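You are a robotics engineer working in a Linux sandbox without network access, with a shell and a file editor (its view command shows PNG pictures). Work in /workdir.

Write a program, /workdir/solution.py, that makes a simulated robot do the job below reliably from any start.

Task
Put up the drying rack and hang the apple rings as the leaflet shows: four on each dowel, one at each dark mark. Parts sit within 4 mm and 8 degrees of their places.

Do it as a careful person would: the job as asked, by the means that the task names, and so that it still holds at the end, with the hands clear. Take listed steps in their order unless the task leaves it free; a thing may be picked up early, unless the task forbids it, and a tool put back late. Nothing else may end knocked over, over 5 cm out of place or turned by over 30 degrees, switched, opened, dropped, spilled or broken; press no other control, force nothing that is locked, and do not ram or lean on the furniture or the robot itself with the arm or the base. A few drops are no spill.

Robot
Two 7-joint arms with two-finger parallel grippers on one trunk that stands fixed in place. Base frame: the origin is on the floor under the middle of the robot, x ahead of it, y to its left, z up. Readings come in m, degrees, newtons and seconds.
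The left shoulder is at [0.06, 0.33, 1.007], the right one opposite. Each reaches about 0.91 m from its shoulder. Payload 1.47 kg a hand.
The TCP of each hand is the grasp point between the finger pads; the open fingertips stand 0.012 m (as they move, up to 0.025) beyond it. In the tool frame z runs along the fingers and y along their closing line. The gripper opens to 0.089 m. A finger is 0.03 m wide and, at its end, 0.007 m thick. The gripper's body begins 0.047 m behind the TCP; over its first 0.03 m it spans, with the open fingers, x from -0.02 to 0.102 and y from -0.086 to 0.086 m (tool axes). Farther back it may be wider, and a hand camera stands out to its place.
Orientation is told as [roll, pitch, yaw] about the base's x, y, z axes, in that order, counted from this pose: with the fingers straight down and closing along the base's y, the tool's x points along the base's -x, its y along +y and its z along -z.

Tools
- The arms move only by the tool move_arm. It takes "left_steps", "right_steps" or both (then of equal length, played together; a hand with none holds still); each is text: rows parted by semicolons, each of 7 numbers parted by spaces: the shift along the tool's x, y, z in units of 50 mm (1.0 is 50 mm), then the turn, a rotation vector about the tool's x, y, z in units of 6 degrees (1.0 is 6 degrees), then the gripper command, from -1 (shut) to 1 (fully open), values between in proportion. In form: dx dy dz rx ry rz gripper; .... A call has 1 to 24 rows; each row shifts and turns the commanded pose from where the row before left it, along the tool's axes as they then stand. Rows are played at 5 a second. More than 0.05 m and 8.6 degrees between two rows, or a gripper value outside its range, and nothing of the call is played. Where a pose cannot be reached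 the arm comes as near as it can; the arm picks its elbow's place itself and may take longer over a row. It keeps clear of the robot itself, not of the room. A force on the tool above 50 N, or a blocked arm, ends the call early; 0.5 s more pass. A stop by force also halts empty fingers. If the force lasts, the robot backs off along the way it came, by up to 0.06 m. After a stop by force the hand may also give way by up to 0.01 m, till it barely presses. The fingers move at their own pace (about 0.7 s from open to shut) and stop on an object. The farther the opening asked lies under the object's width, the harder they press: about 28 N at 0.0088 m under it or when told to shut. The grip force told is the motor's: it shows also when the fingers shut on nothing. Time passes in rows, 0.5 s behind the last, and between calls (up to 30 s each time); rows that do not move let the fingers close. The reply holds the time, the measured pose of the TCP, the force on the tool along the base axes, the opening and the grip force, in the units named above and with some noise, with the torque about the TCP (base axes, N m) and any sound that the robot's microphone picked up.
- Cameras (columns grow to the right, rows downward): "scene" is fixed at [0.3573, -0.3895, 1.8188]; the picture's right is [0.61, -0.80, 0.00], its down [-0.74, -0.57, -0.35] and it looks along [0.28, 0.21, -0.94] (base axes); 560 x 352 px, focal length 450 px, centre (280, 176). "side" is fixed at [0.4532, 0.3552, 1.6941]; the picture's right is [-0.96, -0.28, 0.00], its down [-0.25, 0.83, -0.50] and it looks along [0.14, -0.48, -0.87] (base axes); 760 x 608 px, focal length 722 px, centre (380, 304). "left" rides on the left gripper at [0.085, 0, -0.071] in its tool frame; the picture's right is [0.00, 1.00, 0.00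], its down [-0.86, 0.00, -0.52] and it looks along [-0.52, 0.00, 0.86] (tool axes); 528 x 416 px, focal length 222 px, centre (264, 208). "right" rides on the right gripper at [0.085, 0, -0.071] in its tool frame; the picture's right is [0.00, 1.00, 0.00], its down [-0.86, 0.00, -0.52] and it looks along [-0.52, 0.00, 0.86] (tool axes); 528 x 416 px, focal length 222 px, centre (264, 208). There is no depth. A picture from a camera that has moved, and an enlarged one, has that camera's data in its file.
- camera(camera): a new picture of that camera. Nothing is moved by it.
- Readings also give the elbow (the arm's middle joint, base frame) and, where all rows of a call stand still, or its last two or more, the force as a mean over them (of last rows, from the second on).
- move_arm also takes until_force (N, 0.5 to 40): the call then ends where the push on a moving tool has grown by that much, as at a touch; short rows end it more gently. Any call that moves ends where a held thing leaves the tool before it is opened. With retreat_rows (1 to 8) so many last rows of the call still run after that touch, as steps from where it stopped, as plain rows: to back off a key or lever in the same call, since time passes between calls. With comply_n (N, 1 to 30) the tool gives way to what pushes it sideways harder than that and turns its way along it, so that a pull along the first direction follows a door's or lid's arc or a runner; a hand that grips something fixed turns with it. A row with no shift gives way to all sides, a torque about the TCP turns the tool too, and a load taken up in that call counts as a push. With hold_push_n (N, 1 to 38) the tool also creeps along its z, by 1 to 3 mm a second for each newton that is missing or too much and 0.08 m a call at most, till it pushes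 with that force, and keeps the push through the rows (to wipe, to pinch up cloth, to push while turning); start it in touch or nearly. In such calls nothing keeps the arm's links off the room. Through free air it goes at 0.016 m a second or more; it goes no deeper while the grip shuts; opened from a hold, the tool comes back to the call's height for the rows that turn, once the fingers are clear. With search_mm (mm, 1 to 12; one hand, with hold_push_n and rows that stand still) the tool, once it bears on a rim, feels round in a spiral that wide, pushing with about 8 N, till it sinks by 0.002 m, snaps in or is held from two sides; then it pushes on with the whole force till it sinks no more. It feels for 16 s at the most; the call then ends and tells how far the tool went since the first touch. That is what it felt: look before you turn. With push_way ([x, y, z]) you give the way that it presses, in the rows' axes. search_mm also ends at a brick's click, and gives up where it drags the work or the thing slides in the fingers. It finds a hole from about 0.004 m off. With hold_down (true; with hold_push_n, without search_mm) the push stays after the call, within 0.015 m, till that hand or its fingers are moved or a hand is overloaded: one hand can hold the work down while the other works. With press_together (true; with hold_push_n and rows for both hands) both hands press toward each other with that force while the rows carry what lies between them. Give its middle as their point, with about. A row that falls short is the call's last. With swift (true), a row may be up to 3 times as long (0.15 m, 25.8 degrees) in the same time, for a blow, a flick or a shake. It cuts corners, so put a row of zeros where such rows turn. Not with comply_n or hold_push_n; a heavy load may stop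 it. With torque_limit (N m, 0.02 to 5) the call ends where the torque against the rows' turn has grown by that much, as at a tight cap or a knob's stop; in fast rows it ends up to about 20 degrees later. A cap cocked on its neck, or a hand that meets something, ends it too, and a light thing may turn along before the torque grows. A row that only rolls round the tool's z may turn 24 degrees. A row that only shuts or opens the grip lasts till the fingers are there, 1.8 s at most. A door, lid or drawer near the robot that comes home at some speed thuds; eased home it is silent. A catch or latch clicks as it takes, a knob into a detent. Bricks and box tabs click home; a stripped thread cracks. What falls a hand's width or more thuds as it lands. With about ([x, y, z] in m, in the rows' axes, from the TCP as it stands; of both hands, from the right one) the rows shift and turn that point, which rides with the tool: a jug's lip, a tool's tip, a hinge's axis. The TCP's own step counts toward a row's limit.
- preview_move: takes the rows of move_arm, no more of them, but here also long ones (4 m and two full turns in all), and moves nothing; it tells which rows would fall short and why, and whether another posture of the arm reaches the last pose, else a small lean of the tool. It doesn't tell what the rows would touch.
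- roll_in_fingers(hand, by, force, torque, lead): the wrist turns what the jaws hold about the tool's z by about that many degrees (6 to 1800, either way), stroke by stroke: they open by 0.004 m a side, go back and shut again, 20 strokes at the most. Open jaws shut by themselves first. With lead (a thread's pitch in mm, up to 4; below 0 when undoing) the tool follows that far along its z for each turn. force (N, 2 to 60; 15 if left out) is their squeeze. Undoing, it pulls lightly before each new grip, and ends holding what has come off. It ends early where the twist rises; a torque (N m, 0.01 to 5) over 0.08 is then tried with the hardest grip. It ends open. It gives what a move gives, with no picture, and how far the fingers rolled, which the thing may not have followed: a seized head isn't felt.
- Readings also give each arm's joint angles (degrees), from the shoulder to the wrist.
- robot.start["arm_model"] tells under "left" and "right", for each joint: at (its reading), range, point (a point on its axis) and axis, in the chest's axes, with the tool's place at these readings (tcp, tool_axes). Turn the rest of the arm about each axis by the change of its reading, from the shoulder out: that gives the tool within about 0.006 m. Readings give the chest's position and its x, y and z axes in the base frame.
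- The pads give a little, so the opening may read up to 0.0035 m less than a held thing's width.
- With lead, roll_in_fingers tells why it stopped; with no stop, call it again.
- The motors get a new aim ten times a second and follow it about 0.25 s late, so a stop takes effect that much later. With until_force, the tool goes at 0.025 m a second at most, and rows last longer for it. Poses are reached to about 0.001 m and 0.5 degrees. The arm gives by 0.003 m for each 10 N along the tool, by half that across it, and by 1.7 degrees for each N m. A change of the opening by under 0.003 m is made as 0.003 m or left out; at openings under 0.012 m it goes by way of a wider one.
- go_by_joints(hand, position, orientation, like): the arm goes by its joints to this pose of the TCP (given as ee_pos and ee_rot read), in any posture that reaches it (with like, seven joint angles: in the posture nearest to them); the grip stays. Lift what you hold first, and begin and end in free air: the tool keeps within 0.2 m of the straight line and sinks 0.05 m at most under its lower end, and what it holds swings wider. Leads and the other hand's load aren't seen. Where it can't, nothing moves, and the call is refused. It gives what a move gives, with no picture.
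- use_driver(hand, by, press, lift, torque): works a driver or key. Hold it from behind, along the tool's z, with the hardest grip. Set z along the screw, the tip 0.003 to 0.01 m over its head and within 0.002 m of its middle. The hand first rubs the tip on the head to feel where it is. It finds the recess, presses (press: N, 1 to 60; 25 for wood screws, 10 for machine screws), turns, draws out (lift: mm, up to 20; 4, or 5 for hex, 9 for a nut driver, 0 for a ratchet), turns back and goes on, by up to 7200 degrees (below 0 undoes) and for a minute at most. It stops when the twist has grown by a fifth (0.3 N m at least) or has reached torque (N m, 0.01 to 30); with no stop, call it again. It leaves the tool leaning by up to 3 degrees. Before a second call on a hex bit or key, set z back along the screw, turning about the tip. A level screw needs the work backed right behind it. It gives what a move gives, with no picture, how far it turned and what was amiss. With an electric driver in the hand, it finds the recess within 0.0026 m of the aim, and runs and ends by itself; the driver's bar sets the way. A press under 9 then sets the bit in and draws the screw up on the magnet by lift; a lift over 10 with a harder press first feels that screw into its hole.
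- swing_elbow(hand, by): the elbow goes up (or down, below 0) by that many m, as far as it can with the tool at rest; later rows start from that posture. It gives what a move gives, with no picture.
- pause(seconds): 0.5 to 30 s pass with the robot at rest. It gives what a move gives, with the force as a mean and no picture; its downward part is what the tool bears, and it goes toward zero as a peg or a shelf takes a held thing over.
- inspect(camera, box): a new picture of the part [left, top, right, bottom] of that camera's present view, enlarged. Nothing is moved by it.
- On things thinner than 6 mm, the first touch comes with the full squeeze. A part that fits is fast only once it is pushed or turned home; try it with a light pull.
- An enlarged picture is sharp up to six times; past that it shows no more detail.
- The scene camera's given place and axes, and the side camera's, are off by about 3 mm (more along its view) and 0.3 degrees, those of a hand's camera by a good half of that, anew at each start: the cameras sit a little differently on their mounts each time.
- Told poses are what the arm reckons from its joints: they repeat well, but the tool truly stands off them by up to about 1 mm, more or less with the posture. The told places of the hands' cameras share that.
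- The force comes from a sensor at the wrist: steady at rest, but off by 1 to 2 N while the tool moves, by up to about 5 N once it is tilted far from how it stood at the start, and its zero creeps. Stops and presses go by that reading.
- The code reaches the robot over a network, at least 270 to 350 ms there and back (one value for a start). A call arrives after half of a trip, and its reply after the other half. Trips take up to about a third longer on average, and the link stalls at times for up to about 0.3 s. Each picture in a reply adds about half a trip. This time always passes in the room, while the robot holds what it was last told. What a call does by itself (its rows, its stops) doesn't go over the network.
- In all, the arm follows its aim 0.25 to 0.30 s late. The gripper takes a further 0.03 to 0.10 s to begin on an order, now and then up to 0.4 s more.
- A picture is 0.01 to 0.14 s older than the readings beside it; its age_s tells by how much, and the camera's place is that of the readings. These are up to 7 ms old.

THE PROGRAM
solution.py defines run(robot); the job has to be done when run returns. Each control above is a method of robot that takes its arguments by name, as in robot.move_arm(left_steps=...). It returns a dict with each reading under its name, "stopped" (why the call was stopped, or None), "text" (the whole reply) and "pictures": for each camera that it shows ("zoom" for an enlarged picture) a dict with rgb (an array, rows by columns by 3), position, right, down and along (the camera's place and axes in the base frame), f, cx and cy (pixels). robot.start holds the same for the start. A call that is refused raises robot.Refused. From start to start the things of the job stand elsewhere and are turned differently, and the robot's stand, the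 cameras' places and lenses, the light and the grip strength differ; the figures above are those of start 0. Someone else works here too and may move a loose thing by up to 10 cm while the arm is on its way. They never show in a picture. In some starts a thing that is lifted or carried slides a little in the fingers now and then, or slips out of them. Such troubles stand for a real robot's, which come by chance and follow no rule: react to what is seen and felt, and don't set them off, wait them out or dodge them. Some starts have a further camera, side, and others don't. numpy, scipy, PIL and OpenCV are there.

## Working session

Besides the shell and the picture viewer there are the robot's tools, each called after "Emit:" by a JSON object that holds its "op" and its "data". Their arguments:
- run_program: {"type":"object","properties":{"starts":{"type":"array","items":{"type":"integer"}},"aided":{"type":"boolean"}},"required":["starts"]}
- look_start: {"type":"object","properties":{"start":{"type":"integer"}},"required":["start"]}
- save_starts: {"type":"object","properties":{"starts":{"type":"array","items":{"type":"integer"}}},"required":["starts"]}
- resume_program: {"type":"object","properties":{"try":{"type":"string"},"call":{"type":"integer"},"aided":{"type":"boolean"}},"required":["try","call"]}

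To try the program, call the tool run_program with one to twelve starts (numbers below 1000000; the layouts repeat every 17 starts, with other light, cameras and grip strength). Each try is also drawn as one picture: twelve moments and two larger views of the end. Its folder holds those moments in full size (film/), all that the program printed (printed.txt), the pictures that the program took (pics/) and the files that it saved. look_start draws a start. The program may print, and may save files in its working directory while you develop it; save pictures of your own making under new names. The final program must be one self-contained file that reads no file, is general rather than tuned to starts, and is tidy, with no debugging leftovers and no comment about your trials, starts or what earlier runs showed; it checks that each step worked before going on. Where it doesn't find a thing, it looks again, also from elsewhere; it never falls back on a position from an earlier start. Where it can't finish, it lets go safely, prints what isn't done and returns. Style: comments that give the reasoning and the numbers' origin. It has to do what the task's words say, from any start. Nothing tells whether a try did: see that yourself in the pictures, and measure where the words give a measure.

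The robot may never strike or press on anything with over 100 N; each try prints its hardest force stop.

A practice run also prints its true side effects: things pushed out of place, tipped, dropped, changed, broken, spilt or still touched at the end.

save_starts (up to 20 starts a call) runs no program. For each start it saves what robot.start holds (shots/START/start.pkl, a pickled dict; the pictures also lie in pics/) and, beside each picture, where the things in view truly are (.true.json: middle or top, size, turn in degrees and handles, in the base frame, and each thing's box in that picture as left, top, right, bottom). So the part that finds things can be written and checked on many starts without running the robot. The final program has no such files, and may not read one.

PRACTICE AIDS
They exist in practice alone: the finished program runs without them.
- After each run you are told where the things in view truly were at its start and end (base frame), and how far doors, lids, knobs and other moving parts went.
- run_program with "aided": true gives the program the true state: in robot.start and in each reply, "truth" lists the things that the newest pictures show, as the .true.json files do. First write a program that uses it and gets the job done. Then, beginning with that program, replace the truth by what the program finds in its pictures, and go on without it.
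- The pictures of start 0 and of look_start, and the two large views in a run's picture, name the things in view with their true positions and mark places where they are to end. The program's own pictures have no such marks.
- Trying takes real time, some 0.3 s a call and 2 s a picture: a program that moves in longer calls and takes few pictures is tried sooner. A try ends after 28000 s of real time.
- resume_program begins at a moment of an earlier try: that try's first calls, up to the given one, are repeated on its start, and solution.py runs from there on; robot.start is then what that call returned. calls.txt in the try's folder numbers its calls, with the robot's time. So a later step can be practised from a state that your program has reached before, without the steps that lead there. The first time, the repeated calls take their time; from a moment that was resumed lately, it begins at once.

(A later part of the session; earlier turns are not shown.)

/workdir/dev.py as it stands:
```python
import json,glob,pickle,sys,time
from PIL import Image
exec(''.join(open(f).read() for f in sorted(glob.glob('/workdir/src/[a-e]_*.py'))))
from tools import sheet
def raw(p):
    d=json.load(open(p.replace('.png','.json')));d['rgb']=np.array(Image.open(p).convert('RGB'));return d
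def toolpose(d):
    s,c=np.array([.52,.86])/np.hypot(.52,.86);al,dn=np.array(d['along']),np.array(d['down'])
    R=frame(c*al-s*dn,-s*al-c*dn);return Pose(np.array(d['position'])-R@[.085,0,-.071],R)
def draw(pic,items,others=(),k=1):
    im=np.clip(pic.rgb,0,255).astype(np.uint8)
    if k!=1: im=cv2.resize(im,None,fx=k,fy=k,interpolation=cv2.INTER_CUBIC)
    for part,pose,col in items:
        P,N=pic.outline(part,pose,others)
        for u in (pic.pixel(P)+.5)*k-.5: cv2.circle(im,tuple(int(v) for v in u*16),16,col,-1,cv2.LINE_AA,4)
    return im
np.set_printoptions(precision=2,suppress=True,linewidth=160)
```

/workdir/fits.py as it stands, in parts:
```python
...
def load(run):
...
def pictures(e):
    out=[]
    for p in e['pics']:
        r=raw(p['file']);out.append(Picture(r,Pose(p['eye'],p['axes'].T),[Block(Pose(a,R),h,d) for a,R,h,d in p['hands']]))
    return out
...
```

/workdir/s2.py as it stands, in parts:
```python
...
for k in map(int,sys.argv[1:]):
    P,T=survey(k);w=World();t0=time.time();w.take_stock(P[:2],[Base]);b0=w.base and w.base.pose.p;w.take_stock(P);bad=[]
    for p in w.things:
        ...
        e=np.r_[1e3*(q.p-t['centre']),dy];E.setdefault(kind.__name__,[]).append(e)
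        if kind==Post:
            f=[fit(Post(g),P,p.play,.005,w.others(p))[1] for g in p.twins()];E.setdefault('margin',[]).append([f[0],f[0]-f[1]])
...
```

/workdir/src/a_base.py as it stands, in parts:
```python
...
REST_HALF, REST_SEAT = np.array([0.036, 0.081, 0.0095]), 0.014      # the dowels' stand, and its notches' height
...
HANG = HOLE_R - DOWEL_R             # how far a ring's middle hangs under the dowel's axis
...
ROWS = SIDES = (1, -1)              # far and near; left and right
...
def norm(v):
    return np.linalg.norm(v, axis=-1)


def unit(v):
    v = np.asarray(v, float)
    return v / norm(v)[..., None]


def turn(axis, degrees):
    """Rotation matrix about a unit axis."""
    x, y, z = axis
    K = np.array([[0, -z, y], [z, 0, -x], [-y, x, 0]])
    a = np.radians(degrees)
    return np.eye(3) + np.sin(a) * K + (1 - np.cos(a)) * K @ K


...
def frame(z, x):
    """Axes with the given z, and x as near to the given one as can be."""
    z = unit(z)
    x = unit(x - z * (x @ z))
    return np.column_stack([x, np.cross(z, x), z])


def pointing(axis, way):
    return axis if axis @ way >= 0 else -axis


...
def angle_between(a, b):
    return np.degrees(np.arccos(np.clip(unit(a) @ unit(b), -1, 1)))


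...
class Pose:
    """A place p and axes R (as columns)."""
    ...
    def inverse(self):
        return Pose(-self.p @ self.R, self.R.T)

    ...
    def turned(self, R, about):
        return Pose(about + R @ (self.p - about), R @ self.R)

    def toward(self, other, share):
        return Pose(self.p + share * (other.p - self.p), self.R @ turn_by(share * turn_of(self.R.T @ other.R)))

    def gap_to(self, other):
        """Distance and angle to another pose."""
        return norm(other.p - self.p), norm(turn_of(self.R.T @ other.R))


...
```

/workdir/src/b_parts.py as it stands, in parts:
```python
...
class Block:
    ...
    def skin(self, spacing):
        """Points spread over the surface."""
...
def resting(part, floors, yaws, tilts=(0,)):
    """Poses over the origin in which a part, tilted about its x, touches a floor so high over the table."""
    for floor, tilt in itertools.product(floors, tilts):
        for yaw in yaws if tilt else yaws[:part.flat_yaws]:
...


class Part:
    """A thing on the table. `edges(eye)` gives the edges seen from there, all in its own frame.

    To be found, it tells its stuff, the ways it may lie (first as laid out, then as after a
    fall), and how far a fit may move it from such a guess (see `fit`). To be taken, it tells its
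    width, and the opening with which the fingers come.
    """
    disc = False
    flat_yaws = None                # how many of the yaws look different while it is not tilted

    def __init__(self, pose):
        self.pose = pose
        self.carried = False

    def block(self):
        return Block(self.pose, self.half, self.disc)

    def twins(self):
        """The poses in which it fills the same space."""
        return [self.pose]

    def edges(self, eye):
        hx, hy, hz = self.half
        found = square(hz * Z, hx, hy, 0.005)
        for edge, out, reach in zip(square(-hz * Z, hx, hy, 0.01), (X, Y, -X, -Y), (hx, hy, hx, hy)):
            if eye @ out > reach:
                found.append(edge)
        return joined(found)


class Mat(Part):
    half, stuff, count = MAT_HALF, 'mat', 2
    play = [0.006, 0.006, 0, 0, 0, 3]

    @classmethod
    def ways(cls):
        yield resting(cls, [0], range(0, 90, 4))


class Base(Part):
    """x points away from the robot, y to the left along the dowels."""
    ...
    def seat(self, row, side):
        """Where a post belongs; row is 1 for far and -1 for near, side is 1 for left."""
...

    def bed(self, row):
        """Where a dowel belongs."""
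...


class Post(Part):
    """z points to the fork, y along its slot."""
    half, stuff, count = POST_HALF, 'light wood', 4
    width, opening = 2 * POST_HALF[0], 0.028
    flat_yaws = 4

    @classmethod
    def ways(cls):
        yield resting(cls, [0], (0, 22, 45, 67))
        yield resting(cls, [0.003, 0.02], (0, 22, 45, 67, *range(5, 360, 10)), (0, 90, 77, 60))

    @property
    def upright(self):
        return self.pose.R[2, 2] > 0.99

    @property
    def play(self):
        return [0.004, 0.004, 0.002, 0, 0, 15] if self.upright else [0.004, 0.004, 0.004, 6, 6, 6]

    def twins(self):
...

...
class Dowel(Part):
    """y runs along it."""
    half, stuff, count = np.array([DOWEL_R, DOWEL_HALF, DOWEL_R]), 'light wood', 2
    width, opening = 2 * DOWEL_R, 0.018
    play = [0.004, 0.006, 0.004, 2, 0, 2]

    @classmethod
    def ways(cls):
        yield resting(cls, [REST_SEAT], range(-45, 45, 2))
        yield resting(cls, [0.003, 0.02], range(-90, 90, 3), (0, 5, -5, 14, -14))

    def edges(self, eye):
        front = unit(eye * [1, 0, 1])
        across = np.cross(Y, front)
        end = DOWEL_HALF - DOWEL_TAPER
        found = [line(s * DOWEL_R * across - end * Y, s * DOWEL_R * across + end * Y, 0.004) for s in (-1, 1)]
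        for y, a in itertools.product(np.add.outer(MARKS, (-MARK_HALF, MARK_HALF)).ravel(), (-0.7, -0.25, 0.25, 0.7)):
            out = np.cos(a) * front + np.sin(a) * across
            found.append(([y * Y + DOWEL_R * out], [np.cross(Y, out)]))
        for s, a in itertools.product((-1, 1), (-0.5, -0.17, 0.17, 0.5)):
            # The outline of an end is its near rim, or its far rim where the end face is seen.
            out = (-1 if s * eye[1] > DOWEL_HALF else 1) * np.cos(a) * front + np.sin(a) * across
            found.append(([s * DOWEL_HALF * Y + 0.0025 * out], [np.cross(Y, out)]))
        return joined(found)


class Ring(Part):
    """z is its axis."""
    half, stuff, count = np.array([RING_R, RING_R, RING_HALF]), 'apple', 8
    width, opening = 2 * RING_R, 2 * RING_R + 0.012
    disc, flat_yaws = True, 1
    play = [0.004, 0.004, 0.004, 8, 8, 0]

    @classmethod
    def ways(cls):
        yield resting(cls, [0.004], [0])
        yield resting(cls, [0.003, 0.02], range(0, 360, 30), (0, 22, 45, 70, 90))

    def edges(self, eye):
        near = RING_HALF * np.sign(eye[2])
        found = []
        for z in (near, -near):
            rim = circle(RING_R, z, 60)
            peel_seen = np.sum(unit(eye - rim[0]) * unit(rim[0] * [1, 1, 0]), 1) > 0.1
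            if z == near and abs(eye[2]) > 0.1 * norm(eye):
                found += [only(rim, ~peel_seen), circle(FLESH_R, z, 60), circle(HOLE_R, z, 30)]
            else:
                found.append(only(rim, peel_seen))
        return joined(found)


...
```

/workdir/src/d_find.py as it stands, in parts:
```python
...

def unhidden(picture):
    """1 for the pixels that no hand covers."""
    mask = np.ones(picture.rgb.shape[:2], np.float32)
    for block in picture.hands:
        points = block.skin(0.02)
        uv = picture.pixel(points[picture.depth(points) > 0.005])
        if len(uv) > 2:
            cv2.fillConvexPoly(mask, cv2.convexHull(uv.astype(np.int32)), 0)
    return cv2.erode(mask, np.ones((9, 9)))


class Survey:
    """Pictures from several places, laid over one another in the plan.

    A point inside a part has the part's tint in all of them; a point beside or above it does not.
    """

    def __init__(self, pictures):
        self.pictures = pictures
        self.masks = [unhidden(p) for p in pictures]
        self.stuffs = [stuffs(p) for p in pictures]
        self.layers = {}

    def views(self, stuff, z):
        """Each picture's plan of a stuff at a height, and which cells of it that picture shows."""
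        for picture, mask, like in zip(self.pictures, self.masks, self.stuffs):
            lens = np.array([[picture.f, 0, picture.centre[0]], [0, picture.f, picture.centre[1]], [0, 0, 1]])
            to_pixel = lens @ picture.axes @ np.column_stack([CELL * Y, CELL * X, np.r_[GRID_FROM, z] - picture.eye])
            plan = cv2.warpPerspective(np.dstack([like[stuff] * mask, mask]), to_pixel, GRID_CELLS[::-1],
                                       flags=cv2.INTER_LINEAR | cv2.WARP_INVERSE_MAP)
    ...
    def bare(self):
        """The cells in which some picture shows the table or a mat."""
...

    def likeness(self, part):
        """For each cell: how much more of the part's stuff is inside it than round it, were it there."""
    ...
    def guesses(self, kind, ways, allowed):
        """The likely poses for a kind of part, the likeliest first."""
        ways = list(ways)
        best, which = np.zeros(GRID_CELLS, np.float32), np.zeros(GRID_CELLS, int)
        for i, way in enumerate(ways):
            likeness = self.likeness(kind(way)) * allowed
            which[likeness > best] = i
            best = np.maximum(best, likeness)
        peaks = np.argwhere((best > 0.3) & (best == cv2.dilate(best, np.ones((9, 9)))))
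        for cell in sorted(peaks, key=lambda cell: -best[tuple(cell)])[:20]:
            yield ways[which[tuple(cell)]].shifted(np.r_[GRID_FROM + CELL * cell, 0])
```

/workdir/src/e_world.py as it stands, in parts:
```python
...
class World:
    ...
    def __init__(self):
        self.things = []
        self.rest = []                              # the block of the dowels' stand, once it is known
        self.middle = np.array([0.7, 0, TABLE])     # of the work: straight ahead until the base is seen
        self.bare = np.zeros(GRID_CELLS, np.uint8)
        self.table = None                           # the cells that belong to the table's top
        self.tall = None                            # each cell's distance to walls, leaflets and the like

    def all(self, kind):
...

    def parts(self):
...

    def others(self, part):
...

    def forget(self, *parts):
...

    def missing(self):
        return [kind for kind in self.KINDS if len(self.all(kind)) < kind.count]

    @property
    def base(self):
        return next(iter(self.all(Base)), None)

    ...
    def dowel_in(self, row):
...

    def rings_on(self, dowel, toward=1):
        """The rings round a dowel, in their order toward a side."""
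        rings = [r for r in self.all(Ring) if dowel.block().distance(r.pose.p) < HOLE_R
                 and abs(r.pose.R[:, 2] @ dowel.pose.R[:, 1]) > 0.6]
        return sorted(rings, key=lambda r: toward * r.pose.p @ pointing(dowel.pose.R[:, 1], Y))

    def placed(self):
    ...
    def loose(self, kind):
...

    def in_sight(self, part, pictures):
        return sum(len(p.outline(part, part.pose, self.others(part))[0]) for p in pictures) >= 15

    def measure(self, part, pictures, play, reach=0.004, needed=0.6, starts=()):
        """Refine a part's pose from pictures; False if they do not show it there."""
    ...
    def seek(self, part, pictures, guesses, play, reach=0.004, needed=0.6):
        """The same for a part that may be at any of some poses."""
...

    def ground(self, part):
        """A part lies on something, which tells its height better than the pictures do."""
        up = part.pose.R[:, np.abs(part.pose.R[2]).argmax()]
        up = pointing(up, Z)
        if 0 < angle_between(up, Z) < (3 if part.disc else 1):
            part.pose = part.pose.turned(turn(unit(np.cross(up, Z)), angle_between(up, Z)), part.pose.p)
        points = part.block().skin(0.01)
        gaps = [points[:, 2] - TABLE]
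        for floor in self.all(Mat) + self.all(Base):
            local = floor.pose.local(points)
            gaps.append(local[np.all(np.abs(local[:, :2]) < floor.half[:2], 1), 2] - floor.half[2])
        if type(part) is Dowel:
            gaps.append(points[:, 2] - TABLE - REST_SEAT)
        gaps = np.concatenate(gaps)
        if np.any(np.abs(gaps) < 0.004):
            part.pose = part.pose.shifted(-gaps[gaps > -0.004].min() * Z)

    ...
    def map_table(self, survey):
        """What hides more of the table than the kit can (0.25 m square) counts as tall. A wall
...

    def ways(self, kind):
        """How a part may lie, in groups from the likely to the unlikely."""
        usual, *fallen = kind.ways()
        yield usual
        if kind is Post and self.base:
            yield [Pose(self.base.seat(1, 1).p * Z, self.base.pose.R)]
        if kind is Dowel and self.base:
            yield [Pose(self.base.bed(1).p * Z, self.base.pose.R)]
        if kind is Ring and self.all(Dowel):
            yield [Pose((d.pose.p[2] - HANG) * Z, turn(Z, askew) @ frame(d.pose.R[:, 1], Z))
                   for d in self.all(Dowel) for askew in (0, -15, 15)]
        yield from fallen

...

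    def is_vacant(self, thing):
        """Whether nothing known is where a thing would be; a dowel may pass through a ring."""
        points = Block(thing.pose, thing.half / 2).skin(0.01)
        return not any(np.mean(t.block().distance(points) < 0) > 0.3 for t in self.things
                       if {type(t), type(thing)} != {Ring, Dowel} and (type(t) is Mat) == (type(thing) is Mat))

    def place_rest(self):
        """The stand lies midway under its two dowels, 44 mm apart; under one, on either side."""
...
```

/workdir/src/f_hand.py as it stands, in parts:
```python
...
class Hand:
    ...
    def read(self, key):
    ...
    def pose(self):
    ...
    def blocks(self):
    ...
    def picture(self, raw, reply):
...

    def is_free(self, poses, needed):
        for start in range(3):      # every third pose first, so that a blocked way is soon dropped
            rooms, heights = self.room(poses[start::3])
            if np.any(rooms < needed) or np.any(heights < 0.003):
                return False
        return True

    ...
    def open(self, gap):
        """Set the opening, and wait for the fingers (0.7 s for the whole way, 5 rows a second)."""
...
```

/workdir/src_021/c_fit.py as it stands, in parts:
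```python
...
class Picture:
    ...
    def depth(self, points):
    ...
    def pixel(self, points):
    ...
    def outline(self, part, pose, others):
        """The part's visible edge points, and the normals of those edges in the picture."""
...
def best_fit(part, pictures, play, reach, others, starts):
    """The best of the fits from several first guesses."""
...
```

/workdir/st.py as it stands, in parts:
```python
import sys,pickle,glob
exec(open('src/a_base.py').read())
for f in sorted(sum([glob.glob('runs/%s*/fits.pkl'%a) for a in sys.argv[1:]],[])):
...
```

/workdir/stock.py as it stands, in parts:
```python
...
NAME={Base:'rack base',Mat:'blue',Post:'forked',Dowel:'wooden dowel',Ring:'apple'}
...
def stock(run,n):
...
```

```bash
cd /workdir && python - <<'E'
import re
def sub(f,a,b,n=1):
    s=open(f).read();assert s.count(a)>=1,(f,a);assert n!=1 or s.count(a)==1,(f,a,s.count(a));open(f,'w').write(s.replace(a,b))
A,B,D,W='src/a_base.py','src/b_parts.py','src/d_find.py','src/e_world.py'
sub(A,'''    def toward(self, other, share):''','''    def squared(self, way):
        """Turned on the spot until that axis which is nearest to a direction lies along it."""
        axis = pointing(self.R[:, np.abs(way @ self.R).argmax()], way)
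        return self.turned(turn(unit(np.cross(axis, way) + 1e-12), angle_between(axis, way)), self.p)

    def toward(self, other, share):''')
sub(B,'''    To be found, it tells its stuff, the ways it may lie (first as laid out, then as after a
    fall), and how far a fit may move it from such a guess (see `fit`). To be taken, it tells its
    width, and the opening with which the fingers come.
    """
    disc = False
    flat_yaws = None                # how many of the yaws look different while it is not tilted
''','''    To be found, it tells its stuff, the ways it may lie when laid out and after a fall (both as
    arguments of `resting`), and how far a fit may move it from such a guess (see `fit`). To be
    taken, it tells its width, and the opening with which the fingers come.
    """
    disc = False
    flat_yaws = None                # how many of the yaws look different while it is not tilted
    fallen = [], []
''')
sub(B,'''    play = [0.006, 0.006, 0, 0, 0, 3]

    @classmethod
    def ways(cls):
        yield resting(cls, [0], range(0, 90, 4))
''','''    laid_out = [0], range(0, 90, 4)
    play = [0.006, 0.006, 0, 0, 0, 3]
''')
sub(B,'''    play = [0.006, 0.006, 0, 0, 0, 3]

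    @classmethod
    def ways(cls):
        yield resting(cls, [0], range(-45, 45, 3))
''','''    laid_out = [0], range(-45, 45, 3)
    play = [0.006, 0.006, 0, 0, 0, 3]
''')
sub(B,'''    flat_yaws = 4

    @classmethod
    def ways(cls):
        yield resting(cls, [0], (0, 22, 45, 67))
        yield resting(cls, [0.003, 0.02], (0, 22, 45, 67, *range(5, 360, 10)), (0, 90, 77, 60))
''','''    flat_yaws = 4
    laid_out = [0], (0, 22, 45, 67)
    fallen = [0.003, 0.02], (0, 22, 45, 67, *range(5, 360, 10)), (0, 90, 77, 60)
''')
sub(B,'''    play = [0.004, 0.006, 0.004, 2, 0, 2]

    @classmethod
    def ways(cls):
        yield resting(cls, [REST_SEAT], range(-45, 45, 2))
        yield resting(cls, [0.003, 0.02], range(-90, 90, 3), (0, 5, -5, 14, -14))
''','''    laid_out = [REST_SEAT], range(-45, 45, 2)
    fallen = [0.003, 0.02], range(-90, 90, 3), (0, 5, -5, 14, -14)
    play = [0.004, 0.006, 0.004, 2, 0, 2]
''')
sub(B,'''    play = [0.004, 0.004, 0.004, 8, 8, 0]

    @classmethod
    def ways(cls):
        yield resting(cls, [0.004], [0])
        yield resting(cls, [0.003, 0.02], range(0, 360, 30), (0, 22, 45, 70, 90))
''','''    laid_out = [0.004], [0]
    fallen = [0.003, 0.02], range(0, 360, 30), (0, 22, 45, 70, 90)
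    play = [0.004, 0.004, 0.004, 8, 8, 0]
''')
sub(D,'''        """The likely poses for a kind of part, the likeliest first."""
        ways = list(ways)
''','''        """The likely poses for a kind of part, the likeliest first. A part has a likeness of 0.43
        or more; other things of its tint stay under 0.35."""
        ways = list(ways)
''')
sub(D,'best > 0.3)','best > 0.36)')
s=open(W).read()
i,j=s.index('    def ways(self, kind):'),s.index('    def is_vacant(')
s=s[:i]+'''    def ways(self, kinds):
        """How the parts may lie, from the likely to the unlikely, so that none is taken for a fallen other one."""
        for kind in kinds:
            yield kind, resting(kind, *kind.laid_out)
        if self.base:
            yield Dowel, [Pose(self.base.bed(1).p * Z, self.base.pose.R)]
        yield Ring, [Pose((d.pose.p[2] - HANG) * Z, turn(Z, askew) @ frame(d.pose.R[:, 1], Z))
                     for d in self.all(Dowel) for askew in (0, -15, 15)]
        for kind in kinds:
            yield kind, resting(kind, *kind.fallen)

    def confirm(self, thing, pictures):
        """From afar a part shows 0.4 of its outline or more; where a close look has belied one, more is asked."""
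        belied = sum(norm(thing.pose.p - place) < 0.008 for place in self.belied)
        return self.seek(thing, pictures, thing.twins(), thing.play, 0.005, needed=0.35 + 0.15 * min(belied, 2))

    def take_stock(self, pictures, kinds=KINDS):
        """Drop the loose things that the pictures no longer show, and search them for what is missing."""
        survey = Survey(pictures)
        self.map_table(survey)
        for thing in [t for kind in kinds for t in self.loose(kind) if self.in_sight(t, pictures)]:
            known = thing.pose
            if not self.confirm(thing, pictures) or norm(thing.pose.p - known.p) > 0.012:
                self.forget(thing)
            thing.pose = known
        for kind, ways in self.ways(kinds):
            for guess in survey.guesses(kind, ways, self.table) if kind in kinds and kind in self.missing() else ():
                thing = kind(guess)
                if kind in self.missing() and self.is_vacant(thing) and self.confirm(thing, pictures) and self.is_vacant(thing):
                    self.things.append(thing)
        for part in self.loose(Post) + self.loose(Dowel) + self.loose(Ring):
            self.ground(part)
        self.place_rest()
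        if self.base:
            self.middle = self.base.pose.p

'''+s[j:]
open(W,'w').write(s)
sub(W,'''        up = part.pose.R[:, np.abs(part.pose.R[2]).argmax()]
        up = pointing(up, Z)
        if 0 < angle_between(up, Z) < (3 if part.disc else 1):
            part.pose = part.pose.turned(turn(unit(np.cross(up, Z)), angle_between(up, Z)), part.pose.p)
''','''        if part.pose.gap_to(part.pose.squared(Z))[1] < (3 if part.disc else 1):
            part.pose = part.pose.squared(Z)
''')
sub(W,'''        self.bare = np.zeros(''','''        self.belied = []                            # places where a close look did not find what was expected
        self.bare = np.zeros(''')
E
cat > s4.py <<'E'
from stock import *
for a in sys.argv[1:]:
    r,n=a.split(':');w,P,T=stock(r,int(n));known=list(w.things);bare=w.bare.copy()
    cand=[x for d in w.all(Dowel) for x in w.rings_on(d)]+[w.dowel_in(r) for r in ROWS if w.dowel_in(r)]
    for x in cand:
        gone=[x]+(w.rings_on(x) if type(x) is Dowel else [])
        w.things=[k for k in known if k not in gone];t0=time.time();w.take_stock(P)
        new=[k for k in w.things if k not in known]
        print(a,type(x).__name__,(x.pose.p*1e3).round(),'->',[(type(k).__name__,(1e3*min((k.pose.p-g.pose.p for g in gone),key=norm)).round(1).tolist()) for k in new],'lost',[type(k).__name__ for k in known if k not in w.things and k not in gone],'%.0fs'%(time.time()-t0))
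        w.things=known
E
grep -c "  stock" runs/025_start5[1-6]/log.txt; grep "  stock\|TROUBLE" runs/025_start52/log.txt runs/025_start55/log.txt | cut -c1-190 | head -30
```

```text
runs/025_start51/log.txt:4
runs/025_start52/log.txt:18
runs/025_start53/log.txt:24
runs/025_start54/log.txt:8
runs/025_start55/log.txt:10
runs/025_start56/log.txt:8
runs/025_start52/log.txt:   15   stock 0 2 missing ['Post', 'Dowel', 'Ring', 'Mat'] gone []
runs/025_start52/log.txt:   33   stock 1 8 missing [] gone []
runs/025_start52/log.txt:  151 TROUBLE the right arm was stopped: stopped in row 2 (right hand): it sank and bears again, or is held from two sides; the commanded pose is now the measured on
runs/025_start52/log.txt:  179   stock 2 8 missing [] gone []
runs/025_start52/log.txt:  225 TROUBLE the right arm was stopped: stopped in row 2 (right hand): it sank and bears again, or is held from two sides; the commanded pose is now the measured on
runs/025_start52/log.txt:  254   stock 3 8 missing ['Post'] gone [('Post', '[683.5 -162.7 798.3]'), ('Post', '[682.8 49.0 796.7]')]
runs/025_start52/log.txt:  281   stock 4 14 missing ['Post'] gone [('Post', '[759.7 -161.2 800.2]')]
runs/025_start52/log.txt:  315   stock 5 20 missing ['Post'] gone [('Post', '[758.1 47.4 800.0]')]
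runs/025_start52/log.txt:  332 TROUBLE no post can be taken @ step set_post fetch
runs/025_start52/log.txt:  349   stock 6 8 missing ['Post'] gone []
runs/025_start52/log.txt:  377   stock 7 14 missing ['Post'] gone []
runs/025_start52/log.txt:  411   stock 8 20 missing ['Post'] gone []
runs/025_start52/log.txt:  428 TROUBLE no post can be taken @ step set_post fetch
runs/025_start52/log.txt:  446   stock 9 8 missing ['Post'] gone []
runs/025_start52/log.txt:  475   stock 10 14 missing ['Post'] gone []
runs/025_start52/log.txt:  507   stock 11 20 missing ['Post'] gone []
runs/025_start52/log.txt:  523 TROUBLE no post can be taken @ step set_post fetch
runs/025_start52/log.txt:  540   stock 12 8 missing ['Post'] gone []
runs/025_start52/log.txt:  569   stock 13 14 missing ['Post'] gone []
runs/025_start52/log.txt:  601   stock 14 20 missing ['Post'] gone []
runs/025_start52/log.txt:  618 TROUBLE no post can be taken @ step set_post fetch
runs/025_start52/log.txt:  635   stock 15 8 missing ['Post'] gone []
runs/025_start52/log.txt:  663   stock 16 14 missing ['Post'] gone []
runs/025_start52/log.txt:  695   stock 17 20 missing ['Post'] gone []
runs/025_start52/log.txt:  710 TROUBLE no post can be taken @ step set_post fetch
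runs/025_start55/log.txt:   12   stock 0 2 missing ['Post', 'Dowel', 'Ring', 'Mat'] gone []
runs/025_start55/log.txt:   30   stock 1 8 missing [] gone []
runs/025_start55/log.txt:  152 TROUBLE the right arm was stopped: stopped in row 2 (right hand): it sank and bears again, or is held from two sides; the commanded pose is now the measured on
runs/025_start55/log.txt:  177   stock 2 8 missing [] gone []
runs/025_start55/log.txt:  358 TROUBLE the left hand lost what it held @ thread go_low move check
```

```bash
cd /workdir && python - <<'E'
def sub(f,a,b,n=1):
    s=open(f).read();assert s.count(a)>=1,(f,a);assert n!=1 or s.count(a)==1,(f,a,s.count(a));open(f,'w').write(s.replace(a,b))
W='src/e_world.py'
sub(W,'''        for thing in [t for kind in kinds for t in self.loose(kind) if self.in_sight(t, pictures)]:
            known = thing.pose
            if not self.confirm(thing, pictures) or norm(thing.pose.p - known.p) > 0.012:
                self.forget(thing)
            thing.pose = known
''','''        if self.base and not self.measure_base(pictures, Base.play, needed=0.42):
            self.forget(self.base)
        for thing in [t for kind in self.KINDS[1:] for t in self.loose(kind) if self.in_sight(t, pictures)]:
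            # The pose stays as it was: these pictures may be from farther off than the first ones.
            seen = type(thing)(thing.pose)
            self.forget(thing)
            if self.confirm(seen, pictures) and norm(seen.pose.p - thing.pose.p) < 0.012:
                self.things.append(thing)
''')
sub(W,'''    def ground(self, part):''','''    def measure_base(self, pictures, play, needed=0.6):
        """The same for the base, with all that stands on it; True also where it is out of sight."""
        riders = {p: self.base.pose.inverse() * p.pose for p in self.placed() if p and not p.carried}
        if self.in_sight(self.base, pictures) and not self.measure(self.base, pictures, play, needed=needed):
            return False
        for rider, place in riders.items():
            rider.pose = self.base.pose * place
        return True

    def ground(self, part):''')
E
grep "  stock" runs/025_start5[456]/log.txt | cut -c1-120 | head -24; python s4.py 025_start54:2 025_start56:2 025_start55:3
```

```text
runs/025_start54/log.txt:   14   stock 0 2 missing ['Post', 'Dowel', 'Ring', 'Mat'] gone []
runs/025_start54/log.txt:   33   stock 1 8 missing [] gone []
runs/025_start54/log.txt:  398   stock 2 5 missing [] gone []
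runs/025_start54/log.txt:  426   stock 3 5 missing [] gone []
runs/025_start54/log.txt:  454   stock 4 5 missing [] gone []
runs/025_start54/log.txt:  475   stock 5 5 missing [] gone []
runs/025_start54/log.txt:  497   stock 6 5 missing [] gone []
runs/025_start54/log.txt:  518   stock 7 5 missing [] gone []
runs/025_start55/log.txt:   12   stock 0 2 missing ['Post', 'Dowel', 'Ring', 'Mat'] gone []
runs/025_start55/log.txt:   30   stock 1 8 missing [] gone []
runs/025_start55/log.txt:  177   stock 2 8 missing [] gone []
runs/025_start55/log.txt:  375   stock 3 5 missing [] gone []
runs/025_start55/log.txt:  763   stock 4 5 missing [] gone []
runs/025_start55/log.txt:  784   stock 5 5 missing [] gone []
runs/025_start55/log.txt:  804   stock 6 5 missing [] gone []
runs/025_start55/log.txt:  826   stock 7 5 missing [] gone []
runs/025_start55/log.txt:  847   stock 8 5 missing [] gone []
runs/025_start55/log.txt:  867   stock 9 5 missing [] gone []
runs/025_start56/log.txt:   14   stock 0 2 missing ['Post', 'Dowel', 'Ring', 'Mat'] gone []
runs/025_start56/log.txt:   33   stock 1 8 missing [] gone []
runs/025_start56/log.txt:  434   stock 2 5 missing [] gone []
runs/025_start56/log.txt:  463   stock 3 5 missing [] gone []
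runs/025_start56/log.txt:  494   stock 4 5 missing [] gone []
runs/025_start56/log.txt:  525   stock 5 5 missing [] gone []
025_start54:2 Ring [ 774. -184.  867.] -> [('Ring', [137.9, -234.8, -103.6])] lost [] 8s
025_start54:2 Ring [ 770. -144.  867.] -> [('Ring', [142.4, -275.3, -103.8])] lost [] 9s
025_start54:2 Ring [ 765. -102.  867.] -> [('Ring', [147.2, -317.1, -103.9])] lost [] 10s
025_start54:2 Ring [760. -59. 868.] -> [('Ring', [151.9, -359.5, -104.1])] lost [] 9s
025_start56:2 Ring [ 778. -169.  867.] -> [('Ring', [-148.8, -119.5, -96.6])] lost [] 9s
025_start56:2 Ring [ 777. -128.  867.] -> [('Ring', [-147.1, -159.7, -96.6])] lost [] 9s
025_start56:2 Ring [775. -86. 867.] -> [('Ring', [-145.4, -201.8, -96.7])] lost [] 9s
025_start56:2 Ring [773. -43. 867.] -> [('Ring', [-143.7, -245.0, -96.8])] lost [] 8s
025_start55:3 Ring [ 763. -132.  869.] -> [('Ring', [-48.8, 287.9, -108.5]), ('Ring', [-19.3, -98.8, -96.3])] lost [] 9s
025_start55:3 Ring [762. -94. 869.] -> [('Ring', [-47.6, 250.7, -108.5]), ('Ring', [-17.9, -136.2, -96.3])] lost [] 9s
```

```bash
cd /workdir && cat > s3.py <<'E'
from stock import *
def cands(w,P,T,tag,kinds):
    S=Survey(P);w.map_table(S);known=w.things;
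    for gi,(kind,ways) in enumerate(list(w.ways(kinds))):
            if kind not in kinds: continue
            tt=[t for t in T if NAME[kind] in t['name']]
            ways=list(ways);out=[]
            if len(ways)>46 and 'all' not in sys.argv or not ways: continue
            for g in list(S.guesses(kind,ways,w.table))[:14]:
                th=kind(g);c=np.rint((g.p[:2]-GRID_FROM)/CELL).astype(int);like=S.likeness(kind(Pose(g.p*Z,g.R)))[tuple(c)]
                same=[k for k in known if type(k) is kind and norm(k.pose.p-g.p)<.012]
                w.things=[k for k in known if k not in same]
                if not w.is_vacant(th): continue
                pose,sup,n=max((fit(kind(x),P,th.play,.005,w.others(th)) for x in th.twins()),key=lambda f:f[1])
                e=min(norm(pose.p-t['centre']) for t in tt)
                out.append('%s%.2f/%.2f'%('' if e<.005 else '~' if e<.015 else 'x',like,sup)+('' if e<.015 else '(%d)'%n))
            w.things=known
            print(tag,kind.__name__,gi,*out)
for a in sys.argv[2:]:
    if a=='all': continue
    r,n=a.split(':');w,P,T=stock(r if '_' in r else '025_start'+r,int(n));cands(w,P,T,a,eval(sys.argv[1]))
E
python s3.py "[Ring]" 54:2 56:2 55:3 55:4 51:1 52:1 53:1 all; python stock.py 025_start54 2
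```

```text
54:2 Ring 0 0.48/0.57 0.47/0.98
54:2 Ring 2
54:2 Ring 3 ~0.60/0.95 ~0.52/0.43 x0.51/0.39(69) x0.49/0.36(160) 0.46/0.57 0.45/0.98
56:2 Ring 0 ~0.57/0.63 0.49/0.50
56:2 Ring 2
56:2 Ring 3 ~0.57/0.64 x0.50/0.37(176) 0.50/0.77 x0.41/0.19(244)
55:3 Ring 0 0.66/0.92 0.60/0.90 0.59/0.97 0.54/0.71
55:3 Ring 2
55:3 Ring 3 0.67/0.92 0.60/0.90 0.59/0.97 0.57/0.96 0.52/0.70 x0.48/0.41(279)
55:4 Ring 0 0.65/0.84 0.62/0.92
55:4 Ring 2
55:4 Ring 3 0.64/0.84 0.62/0.92
51:1 Ring 0 0.75/0.94 0.70/0.78 0.68/0.83 0.67/0.90 0.66/0.90 0.64/0.91 0.63/0.82 0.63/0.71
51:1 Ring 3 0.75/0.94 0.70/0.78 0.66/0.90 0.66/0.83 0.65/0.90 0.63/0.91 0.61/0.71 0.60/0.82
52:1 Ring 0 0.75/0.78 0.68/0.68 0.66/0.82 0.66/0.86 0.65/0.86 0.64/0.83 0.64/0.79 0.54/0.73
52:1 Ring 3 0.75/0.77 0.66/0.86 0.66/0.82 0.65/0.71 0.65/0.83 0.64/0.86 0.63/0.81 0.53/0.73
53:1 Ring 0 0.71/0.88 0.67/0.86 0.67/0.89 0.66/0.81 0.65/0.88 0.64/0.72 0.63/0.81 0.62/0.79
53:1 Ring 3 0.71/0.88 0.68/0.89 0.67/0.86 0.66/0.81 0.66/0.88 0.65/0.72 0.65/0.81 0.64/0.79
```

View /workdir/pics/f.png

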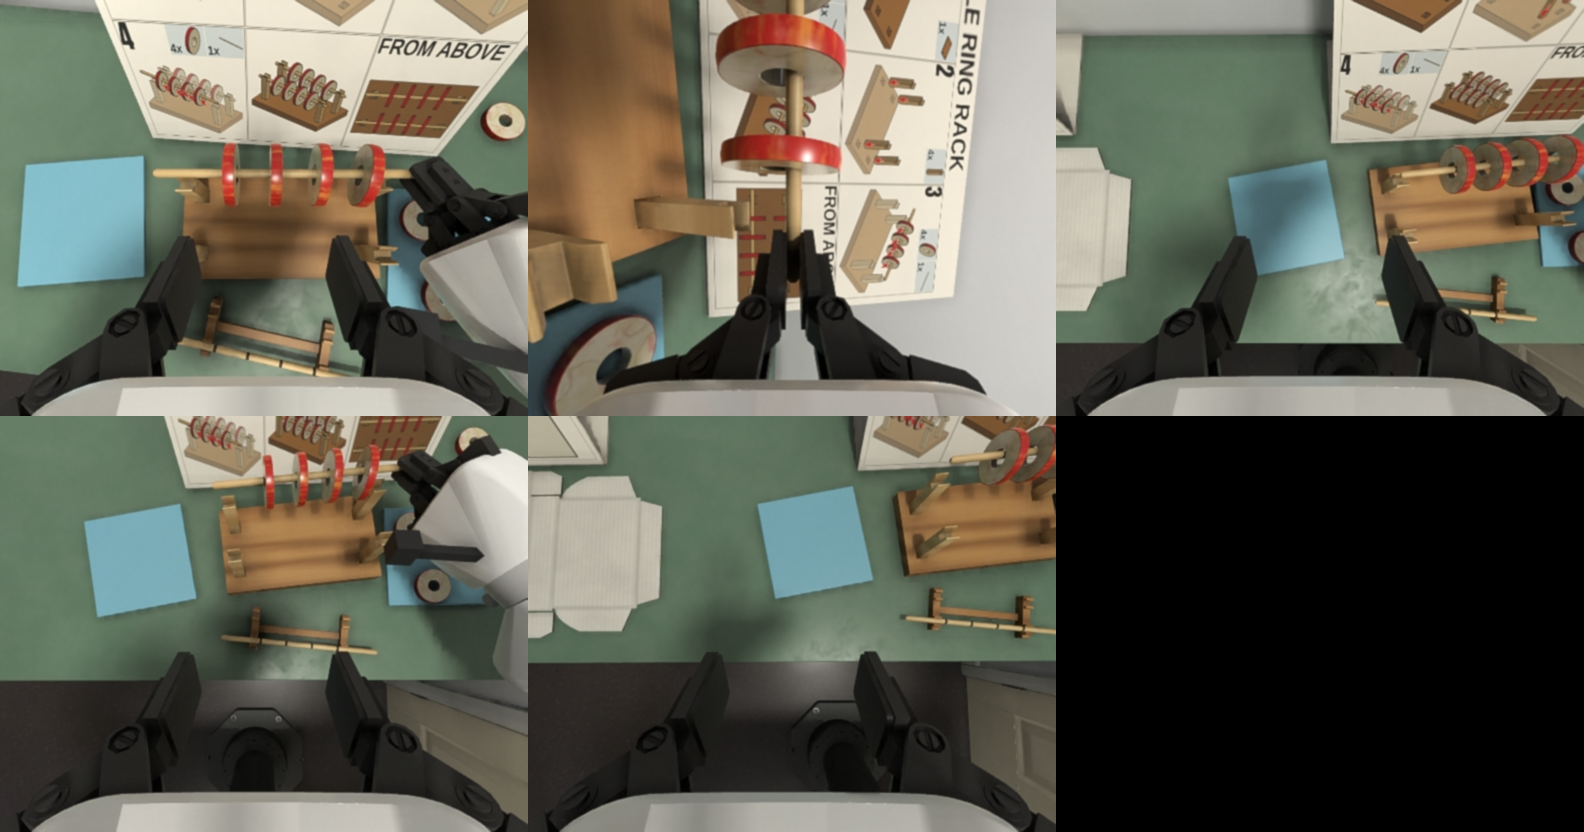

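```bash
cd /workdir && python - <<'E'
def sub(f,a,b,n=1):
    s=open(f).read();assert s.count(a)>=1,(f,a);assert n!=1 or s.count(a)==1,(f,a,s.count(a));open(f,'w').write(s.replace(a,b))
A,B,D,W='src/a_base.py','src/b_parts.py','src/d_find.py','src/e_world.py'
sub(B,'''    To be found, it tells its stuff, the ways it may lie when laid out and after a fall (both as
    arguments of `resting`), and how far a fit may move it from such a guess (see `fit`). To be
    taken, it tells its width, and the opening with which the fingers come.
    """
''','''    To be found, it tells its stuff, the ways it may lie when laid out and after a fall (both as
    arguments of `resting`), how far a fit may move it from such a guess (see `fit`), and the share
    of its outline that shows from afar. To be taken, it tells its width, and the opening with
    which the fingers come.
    """
''')
sub(B,'''    fallen = [], []
''','''    fallen = [], []
    shown = 0.42
''')
sub(B,'''(0, 90, 77, 60)
''','''(0, 90, 77, 60)
    shown = 0.35                    # its faces all have one colour
    play_in_rack = [0.001, 0.001, 0.001, 1, 1, 2]
''')
sub(B,'''    play = [0.004, 0.006, 0.004, 2, 0, 2]
''','''    play = [0.004, 0.006, 0.004, 2, 0, 2]
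    play_in_rack = [0.001, 0.004, 0.0003, 0, 0, 0.5]

    def hanging(self, toward_left, askew=0):
        """The pose of a ring that hangs so far from the middle."""
        along = pointing(self.pose.R[:, 1], Y)
        return Pose(self.pose.p + toward_left * along - HANG * Z, turn(Z, askew) @ frame(along, Z))

    def station_of(self, place):
        return pointing(self.pose.R[:, 1], Y) @ (place - self.pose.p)
''')
sub(B,'''    play = [0.004, 0.004, 0.004, 8, 8, 0]
''','''    shown = 0.55
    play = [0.004, 0.004, 0.004, 8, 8, 0]
    play_in_rack = [0.0005, 0.001, 0.004, 8, 1.5, 0]
''')
sub(D,'''def unhidden(picture):
    """1 for the pixels that no hand covers."""
    mask = np.ones(picture.rgb.shape[:2], np.float32)
    for block in picture.hands:
        points = block.skin(0.02)
        uv = picture.pixel(points[picture.depth(points) > 0.005])
        if len(uv) > 2:
            cv2.fillConvexPoly(mask, cv2.convexHull(uv.astype(np.int32)), 0)
    return cv2.erode(mask, np.ones((9, 9)))
''','''def unhidden(picture, blocks, margin):
    """1 for the pixels that lie so many pixels or more beside all the blocks."""
    mask = np.ones(picture.rgb.shape[:2], np.float32)
    for block in blocks:
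        points = block.skin(0.02)
        uv = picture.pixel(points[picture.depth(points) > 0.005])
        if len(uv) > 2:
            cv2.fillConvexPoly(mask, cv2.convexHull(uv.astype(np.int32)), 0)
    return cv2.erode(mask, np.ones((2 * margin + 1,) * 2))
''')
sub(D,'''beside or above it does not.
    """

    def __init__(self, pictures):
        self.pictures = pictures
        self.masks = [unhidden(p) for p in pictures]
''','''beside or above it does not.
    The hands are blanked out, and so are the known blocks, lest they be found a second time.
    """

    def __init__(self, pictures, known=()):
        self.pictures = pictures
        self.masks = [unhidden(p, p.hands, 4) * unhidden(p, known, 1) for p in pictures]
''')
sub(D,'''        ways = list(ways)
''','''        ways = list(resting(kind, *ways))
''')
s=open(W).read()
i,j=s.index('    def ways(self, kinds):'),s.index('    def is_vacant(')
s=s[:i]+'''    def drop_moved(self, pictures):
        """Forget what is no longer where it was. Only near pictures can tell that."""
        if self.base and not self.measure_base(pictures, Base.play, Base.shown):
            self.forget(self.base)
        for thing in [t for kind in self.KINDS[1:] for t in self.loose(kind)]:
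            near = [p for p in pictures if norm(p.eye - thing.pose.p) < 0.43]
            if self.in_sight(thing, near, 40):
                pose, support, _ = best_fit(thing, near, thing.play, 0.005, self.others(thing), [thing.pose])
                if support < 0.8 * thing.shown or norm(pose.p - thing.pose.p) > 0.008:
                    self.forget(thing)

    def search(self, pictures, kinds=KINDS, fallen=False):
        """Search the pictures for those of some kinds that are missing."""
        survey = Survey(pictures, [p.block() for p in self.parts() if p is not self.base])
        self.map_table(survey)
        for kind in [k for k in kinds if k in self.missing()]:
            for guess in survey.guesses(kind, kind.fallen if fallen else kind.laid_out, self.table):
                # Where a close look has belied a find, more is asked the next time.
                needed = kind.shown + 0.12 * min(2, sum(norm(guess.p - place) < 0.008 for place in self.belied))
                found = self.add(kind, pictures, kind(guess).twins(), kind(guess).play, needed)
                if found and kind in (Post, Dowel, Ring):
                    self.ground(found)
        self.place_rest()
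        if self.base:
            self.middle = self.base.pose.p

    def search_rack(self, picture):
        """What is in the rack has much the tint of the base, so each place there is tried instead."""
        def add(kind, guesses):
            return self.add(kind, [picture], guesses, kind.play_in_rack, 0.65)
        for row in ROWS:
            for side in SIDES:
                add(Post, [self.base.seat(row, side)])
            add(Dowel, [self.base.bed(row) * Pose(y * Y) for y in np.arange(-0.03, 0.031, 0.006)])
        for dowel in set(self.all(Dowel)) - set(self.loose(Dowel)):
            while add(Ring, [dowel.hanging(y, askew) for y in np.arange(-0.12, 0.121, 0.005) for askew in (0, -15, 15)]):
                pass

    def add(self, kind, pictures, guesses, play, needed):
        """Take a missing thing into the list, if the pictures show it at one of some poses."""
        if kind not in self.missing():
            return None
        guesses = [g for g in guesses if self.is_vacant(kind(g)) and self.in_sight(kind(g), pictures, 25)]
        thing = kind(None)
        if guesses and self.seek(thing, pictures, guesses, play, 0.005, needed, kind) and self.is_vacant(thing):
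            self.things.append(thing)
            return thing
        return None

'''.replace(', needed, kind)',', needed)')+s[j:]
open(W,'w').write(s)
sub(W,'''    def in_sight(self, part, pictures):
        return sum(len(p.outline(part, part.pose, self.others(part))[0]) for p in pictures) >= 15
''','''    def in_sight(self, part, pictures, points=15):
        return sum(len(p.outline(part, part.pose, self.others(part))[0]) for p in pictures) >= points
''')
sub(W,'''                pose, support, _ = best_fit(thing, near, thing.play, 0.005, self.others(thing), [thing.pose])
''','''                pose, support, _ = fit(thing, near, thing.play, 0.005, self.others(thing))
''')
sub(W,'''    def missing(self):
        return [kind for kind in self.KINDS if len(self.all(kind)) < kind.count]
''','''    def missing(self):
        return [kind for kind in self.KINDS if len(self.all(kind)) < kind.count]

    def is_complete(self):
        return self.missing() in ([], [Mat])
''')
sub(W,'''        return sorted(rings, key=lambda r: toward * r.pose.p @ pointing(dowel.pose.R[:, 1], Y))''','''        return sorted(rings, key=lambda r: toward * dowel.station_of(r.pose.p))''')
E
sed -i 's/w.take_stock(P\[:2\],\[Base\])/w.search(P[:2],[Base])/; s/w.take_stock(P);bad/w.drop_moved(P);w.search(P);n0=len(w.things);w.drop_moved(P);assert n0==len(w.things);bad/' s2.py
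sed -i "s/^        if kind==Post:/        E.setdefault('sup'+kind.__name__,[]).append([fit(p,P,p.play,.005,w.others(p))[1]])\n        if kind==Post:/" s2.py
cat > s4.py <<'E'
from stock import *
import fits
for a in sys.argv[1:]:
    r,n,m=a.split(':');w,P,T=stock(r,int(n));known=list(w.things);bare=w.bare.copy()
    e=fits.load(r)[int(m)];over=fits.pictures(e)[0]
    w.drop_moved(P);print('dropped',[type(k).__name__ for k in known if k not in w.things],e['who'])
    cand=[x for x in w.placed() if x]
    for x in cand+['all','none']:
        gone=[x]+(w.rings_on(x) if type(x) is Dowel else []) if type(x) is not str else [c for c in cand if not (c.carried and type(c) is Dowel)] if x=='all' else w.loose(Ring)[:1]
        w.things=[k for k in known if k not in gone];t0=time.time()
        if x!='none': w.search(P)
        n1=len(w.things);w.search_rack(over);n2=len(w.things)
        if x!='none': w.search(P,fallen=True)
        new=[k for k in w.things if k not in known]
        print(a,x if type(x) is str else (type(x).__name__,(x.pose.p*1e3).round()),len(gone),n1-len(known)+len(gone),n2-n1,'->',[(type(k).__name__,(1e3*min((k.pose.p-g.pose.p for g in gone),key=norm)).round(1).tolist()) for k in new],'%.0fs'%(time.time()-t0))
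        w.things=known
E
grep "find_base_again" runs/025_start5[456]/log.txt | awk '$2>360' | cut -c1-100 | head -20; (python s2.py 0 1 2 3 4 5 6 7 8 > pics/s_a.txt 2>&1 & python s2.py 9 10 11 12 13 14 15 16 > pics/s_b.txt 2>&1; wait); cat pics/s_a.txt pics/s_b.txt | cut -c1-200
```

```text
runs/025_start54/log.txt:  376   m46 find_base_again m Base ok 0.81 83 moved [-0.6 -2.0 -0.5] 0.5 er
runs/025_start54/log.txt:  405   m48 find_base_again m Base ok 0.82 75 moved [-0.7 0.2 -0.0] 0.0 err
runs/025_start54/log.txt:  432   m50 find_base_again m Base ok 0.79 81 moved [-1.2 -0.1 0.3] 0.2 err
runs/025_start54/log.txt:  460   m52 find_base_again m Base ok 0.82 72 moved [-0.5 0.0 0.3] 0.1 err 
runs/025_start54/log.txt:  480   m55 find_base_again m Base ok 0.76 74 moved [-0.4 -0.8 0.0] 0.2 err
runs/025_start54/log.txt:  503   m58 find_base_again m Base ok 0.86 75 moved [-0.9 0.1 -0.3] 0.1 err
runs/025_start54/log.txt:  524   m61 find_base_again m Base ok 0.81 70 moved [-0.5 0.4 0.3] 0.2 err 
runs/025_start54/log.txt:  539   m64 find_base_again m Base ok 0.82 78 moved [-0.2 -0.3 -0.5] 0.2 er
runs/025_start55/log.txt:  463   m51 find_base_again m Base ok 0.85 73 moved [-0.0 -1.4 -1.8] 0.1 er
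runs/025_start55/log.txt:  478   m53 find_base_again m Base ok 0.85 106 moved [-0.1 -0.1 -0.8] 0.0 e
runs/025_start55/log.txt:  503   m59 find_base_again m Base ok 0.80 111 moved [-0.1 0.1 -0.3] 0.0 er
runs/025_start55/log.txt:  517   m65 find_base_again m Base ok 0.81 113 moved [-0.0 0.1 -0.1] 0.0 er
runs/025_start55/log.txt:  544   m71 find_base_again m Base ok 0.82 113 moved [0.0 0.0 -0.0] 0.0 err
runs/025_start55/log.txt:  880   m91 find_base_again m Base ok 0.78 85 moved [0.3 -1.1 2.0] 0.1 err 
runs/025_start56/log.txt:  412   m46 find_base_again m Base ok 0.84 71 moved [-0.4 0.6 -0.5] 0.3 err
runs/025_start56/log.txt:  439   m48 find_base_again m Base ok 0.80 69 moved [-0.4 0.6 -0.1] 0.1 err
runs/025_start56/log.txt:  470   m50 find_base_again m Base ok 0.74 77 moved [-0.5 -0.0 -0.1] 0.1 er
runs/025_start56/log.txt:  501   m52 find_base_again m Base ok 0.76 75 moved [-0.5 0.1 0.3] 0.1 err 
runs/025_start56/log.txt:  532   m54 find_base_again m Base ok 0.73 70 moved [-0.5 0.5 -0.0] 0.1 err
runs/025_start56/log.txt:  562   m56 find_base_again m Base ok 0.76 70 moved [-0.3 0.2 -0.1] 0.0 err
0 8s base first True missing [] 1 []
1 7s base first True missing [] 1 [('Ring', [0.5, 0.5, -5.5, 0.0], 0), ('Ring', [-0.1, -1.3, -5.5, 0.0], 0)]
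2 7s base first True missing [] 1 []
3 7s base first True missing [] 1 [('Ring', [-1.5, 0.7, 1.6, 3.4], 0), ('Ring', [-1.6, -0.0, 1.0, 3.4], 0)]
4 7s base first True missing [] 1 []
5 8s base first True missing [] 1 [('Ring', [-0.4, -1.5, -5.5, 0.0], 0), ('Ring', [-1.3, -1.0, -5.5, 0.0], 0)]
6 8s base first True missing [] 1 []
7 7s base first True missing [] 1 [('Ring', [-0.9, 0.2, -2.0, 7.0], 0)]
8 7s base first True missing [] 1 []
Base mean [-0.41  0.19  0.    0.23] sd [0.61 0.56 0.   0.31] max [1.4  1.29 0.   0.54] min [-1.4  -0.75  0.   -0.25]
supBase mean [0.79] sd [0.11] max [0.9] min [0.54]
Post mean [-0.67 -0.06 -0.   -0.57] sd [0.62 0.67 0.   2.49] max [1.68 1.37 0.   5.55] min [-1.68 -1.37 -0.   -5.55]
supPost mean [0.58] sd [0.05] max [0.67] min [0.47]
margin mean [0.58 0.09] sd [0.05 0.03] max [0.67 0.14] min [0.47 0.04]
Dowel mean [-0.93  0.16  0.    0.17] sd [0.43 0.68 0.   0.35] max [1.61 1.3  0.   0.71] min [-1.61 -1.02  0.   -0.71]
supDowel mean [0.75] sd [0.07] max [0.83] min [0.63]
Ring mean [-0.45  0.21  0.15  0.15] sd [0.92 0.79 1.69 1.03] max [2.49 1.93 5.5  7.  ] min [-2.49 -1.93 -5.5  -1.05]
supRing mean [0.87] sd [0.06] max [0.94] min [0.69]
Mat mean [-0.62  0.28  0.    0.02] sd [0.89 0.72 0.   0.32] max [2.12 1.71 0.   0.76] min [-2.12 -0.87  0.   -0.76]
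supMat mean [0.75] sd [0.08] max [0.88] min [0.5]
9 7s base first True missing [] 1 [('Ring', [-0.3, -0.2, -5.5, 0.0], 0), ('Ring', [-0.7, 0.1, -5.5, 0.0], 0)]
10 7s base first True missing [] 1 [('Post', [-0.8, 1.0, 0.0, -6.6], 0)]
Traceback (most recent call last):
  File "/workdir/s2.py", line 5, in <module>
    P,T=survey(k);w=World();t0=time.time();w.search(P[:2],[Base]);b0=w.base and w.base.pose.p;w.drop_moved(P);w.search(P);n0=len(w.things);w.drop_moved(P);assert n0==len(w.things);bad=[]
                                                                                                                                                                  ^^^^^^^^^^^^^^^^^
AssertionError
```

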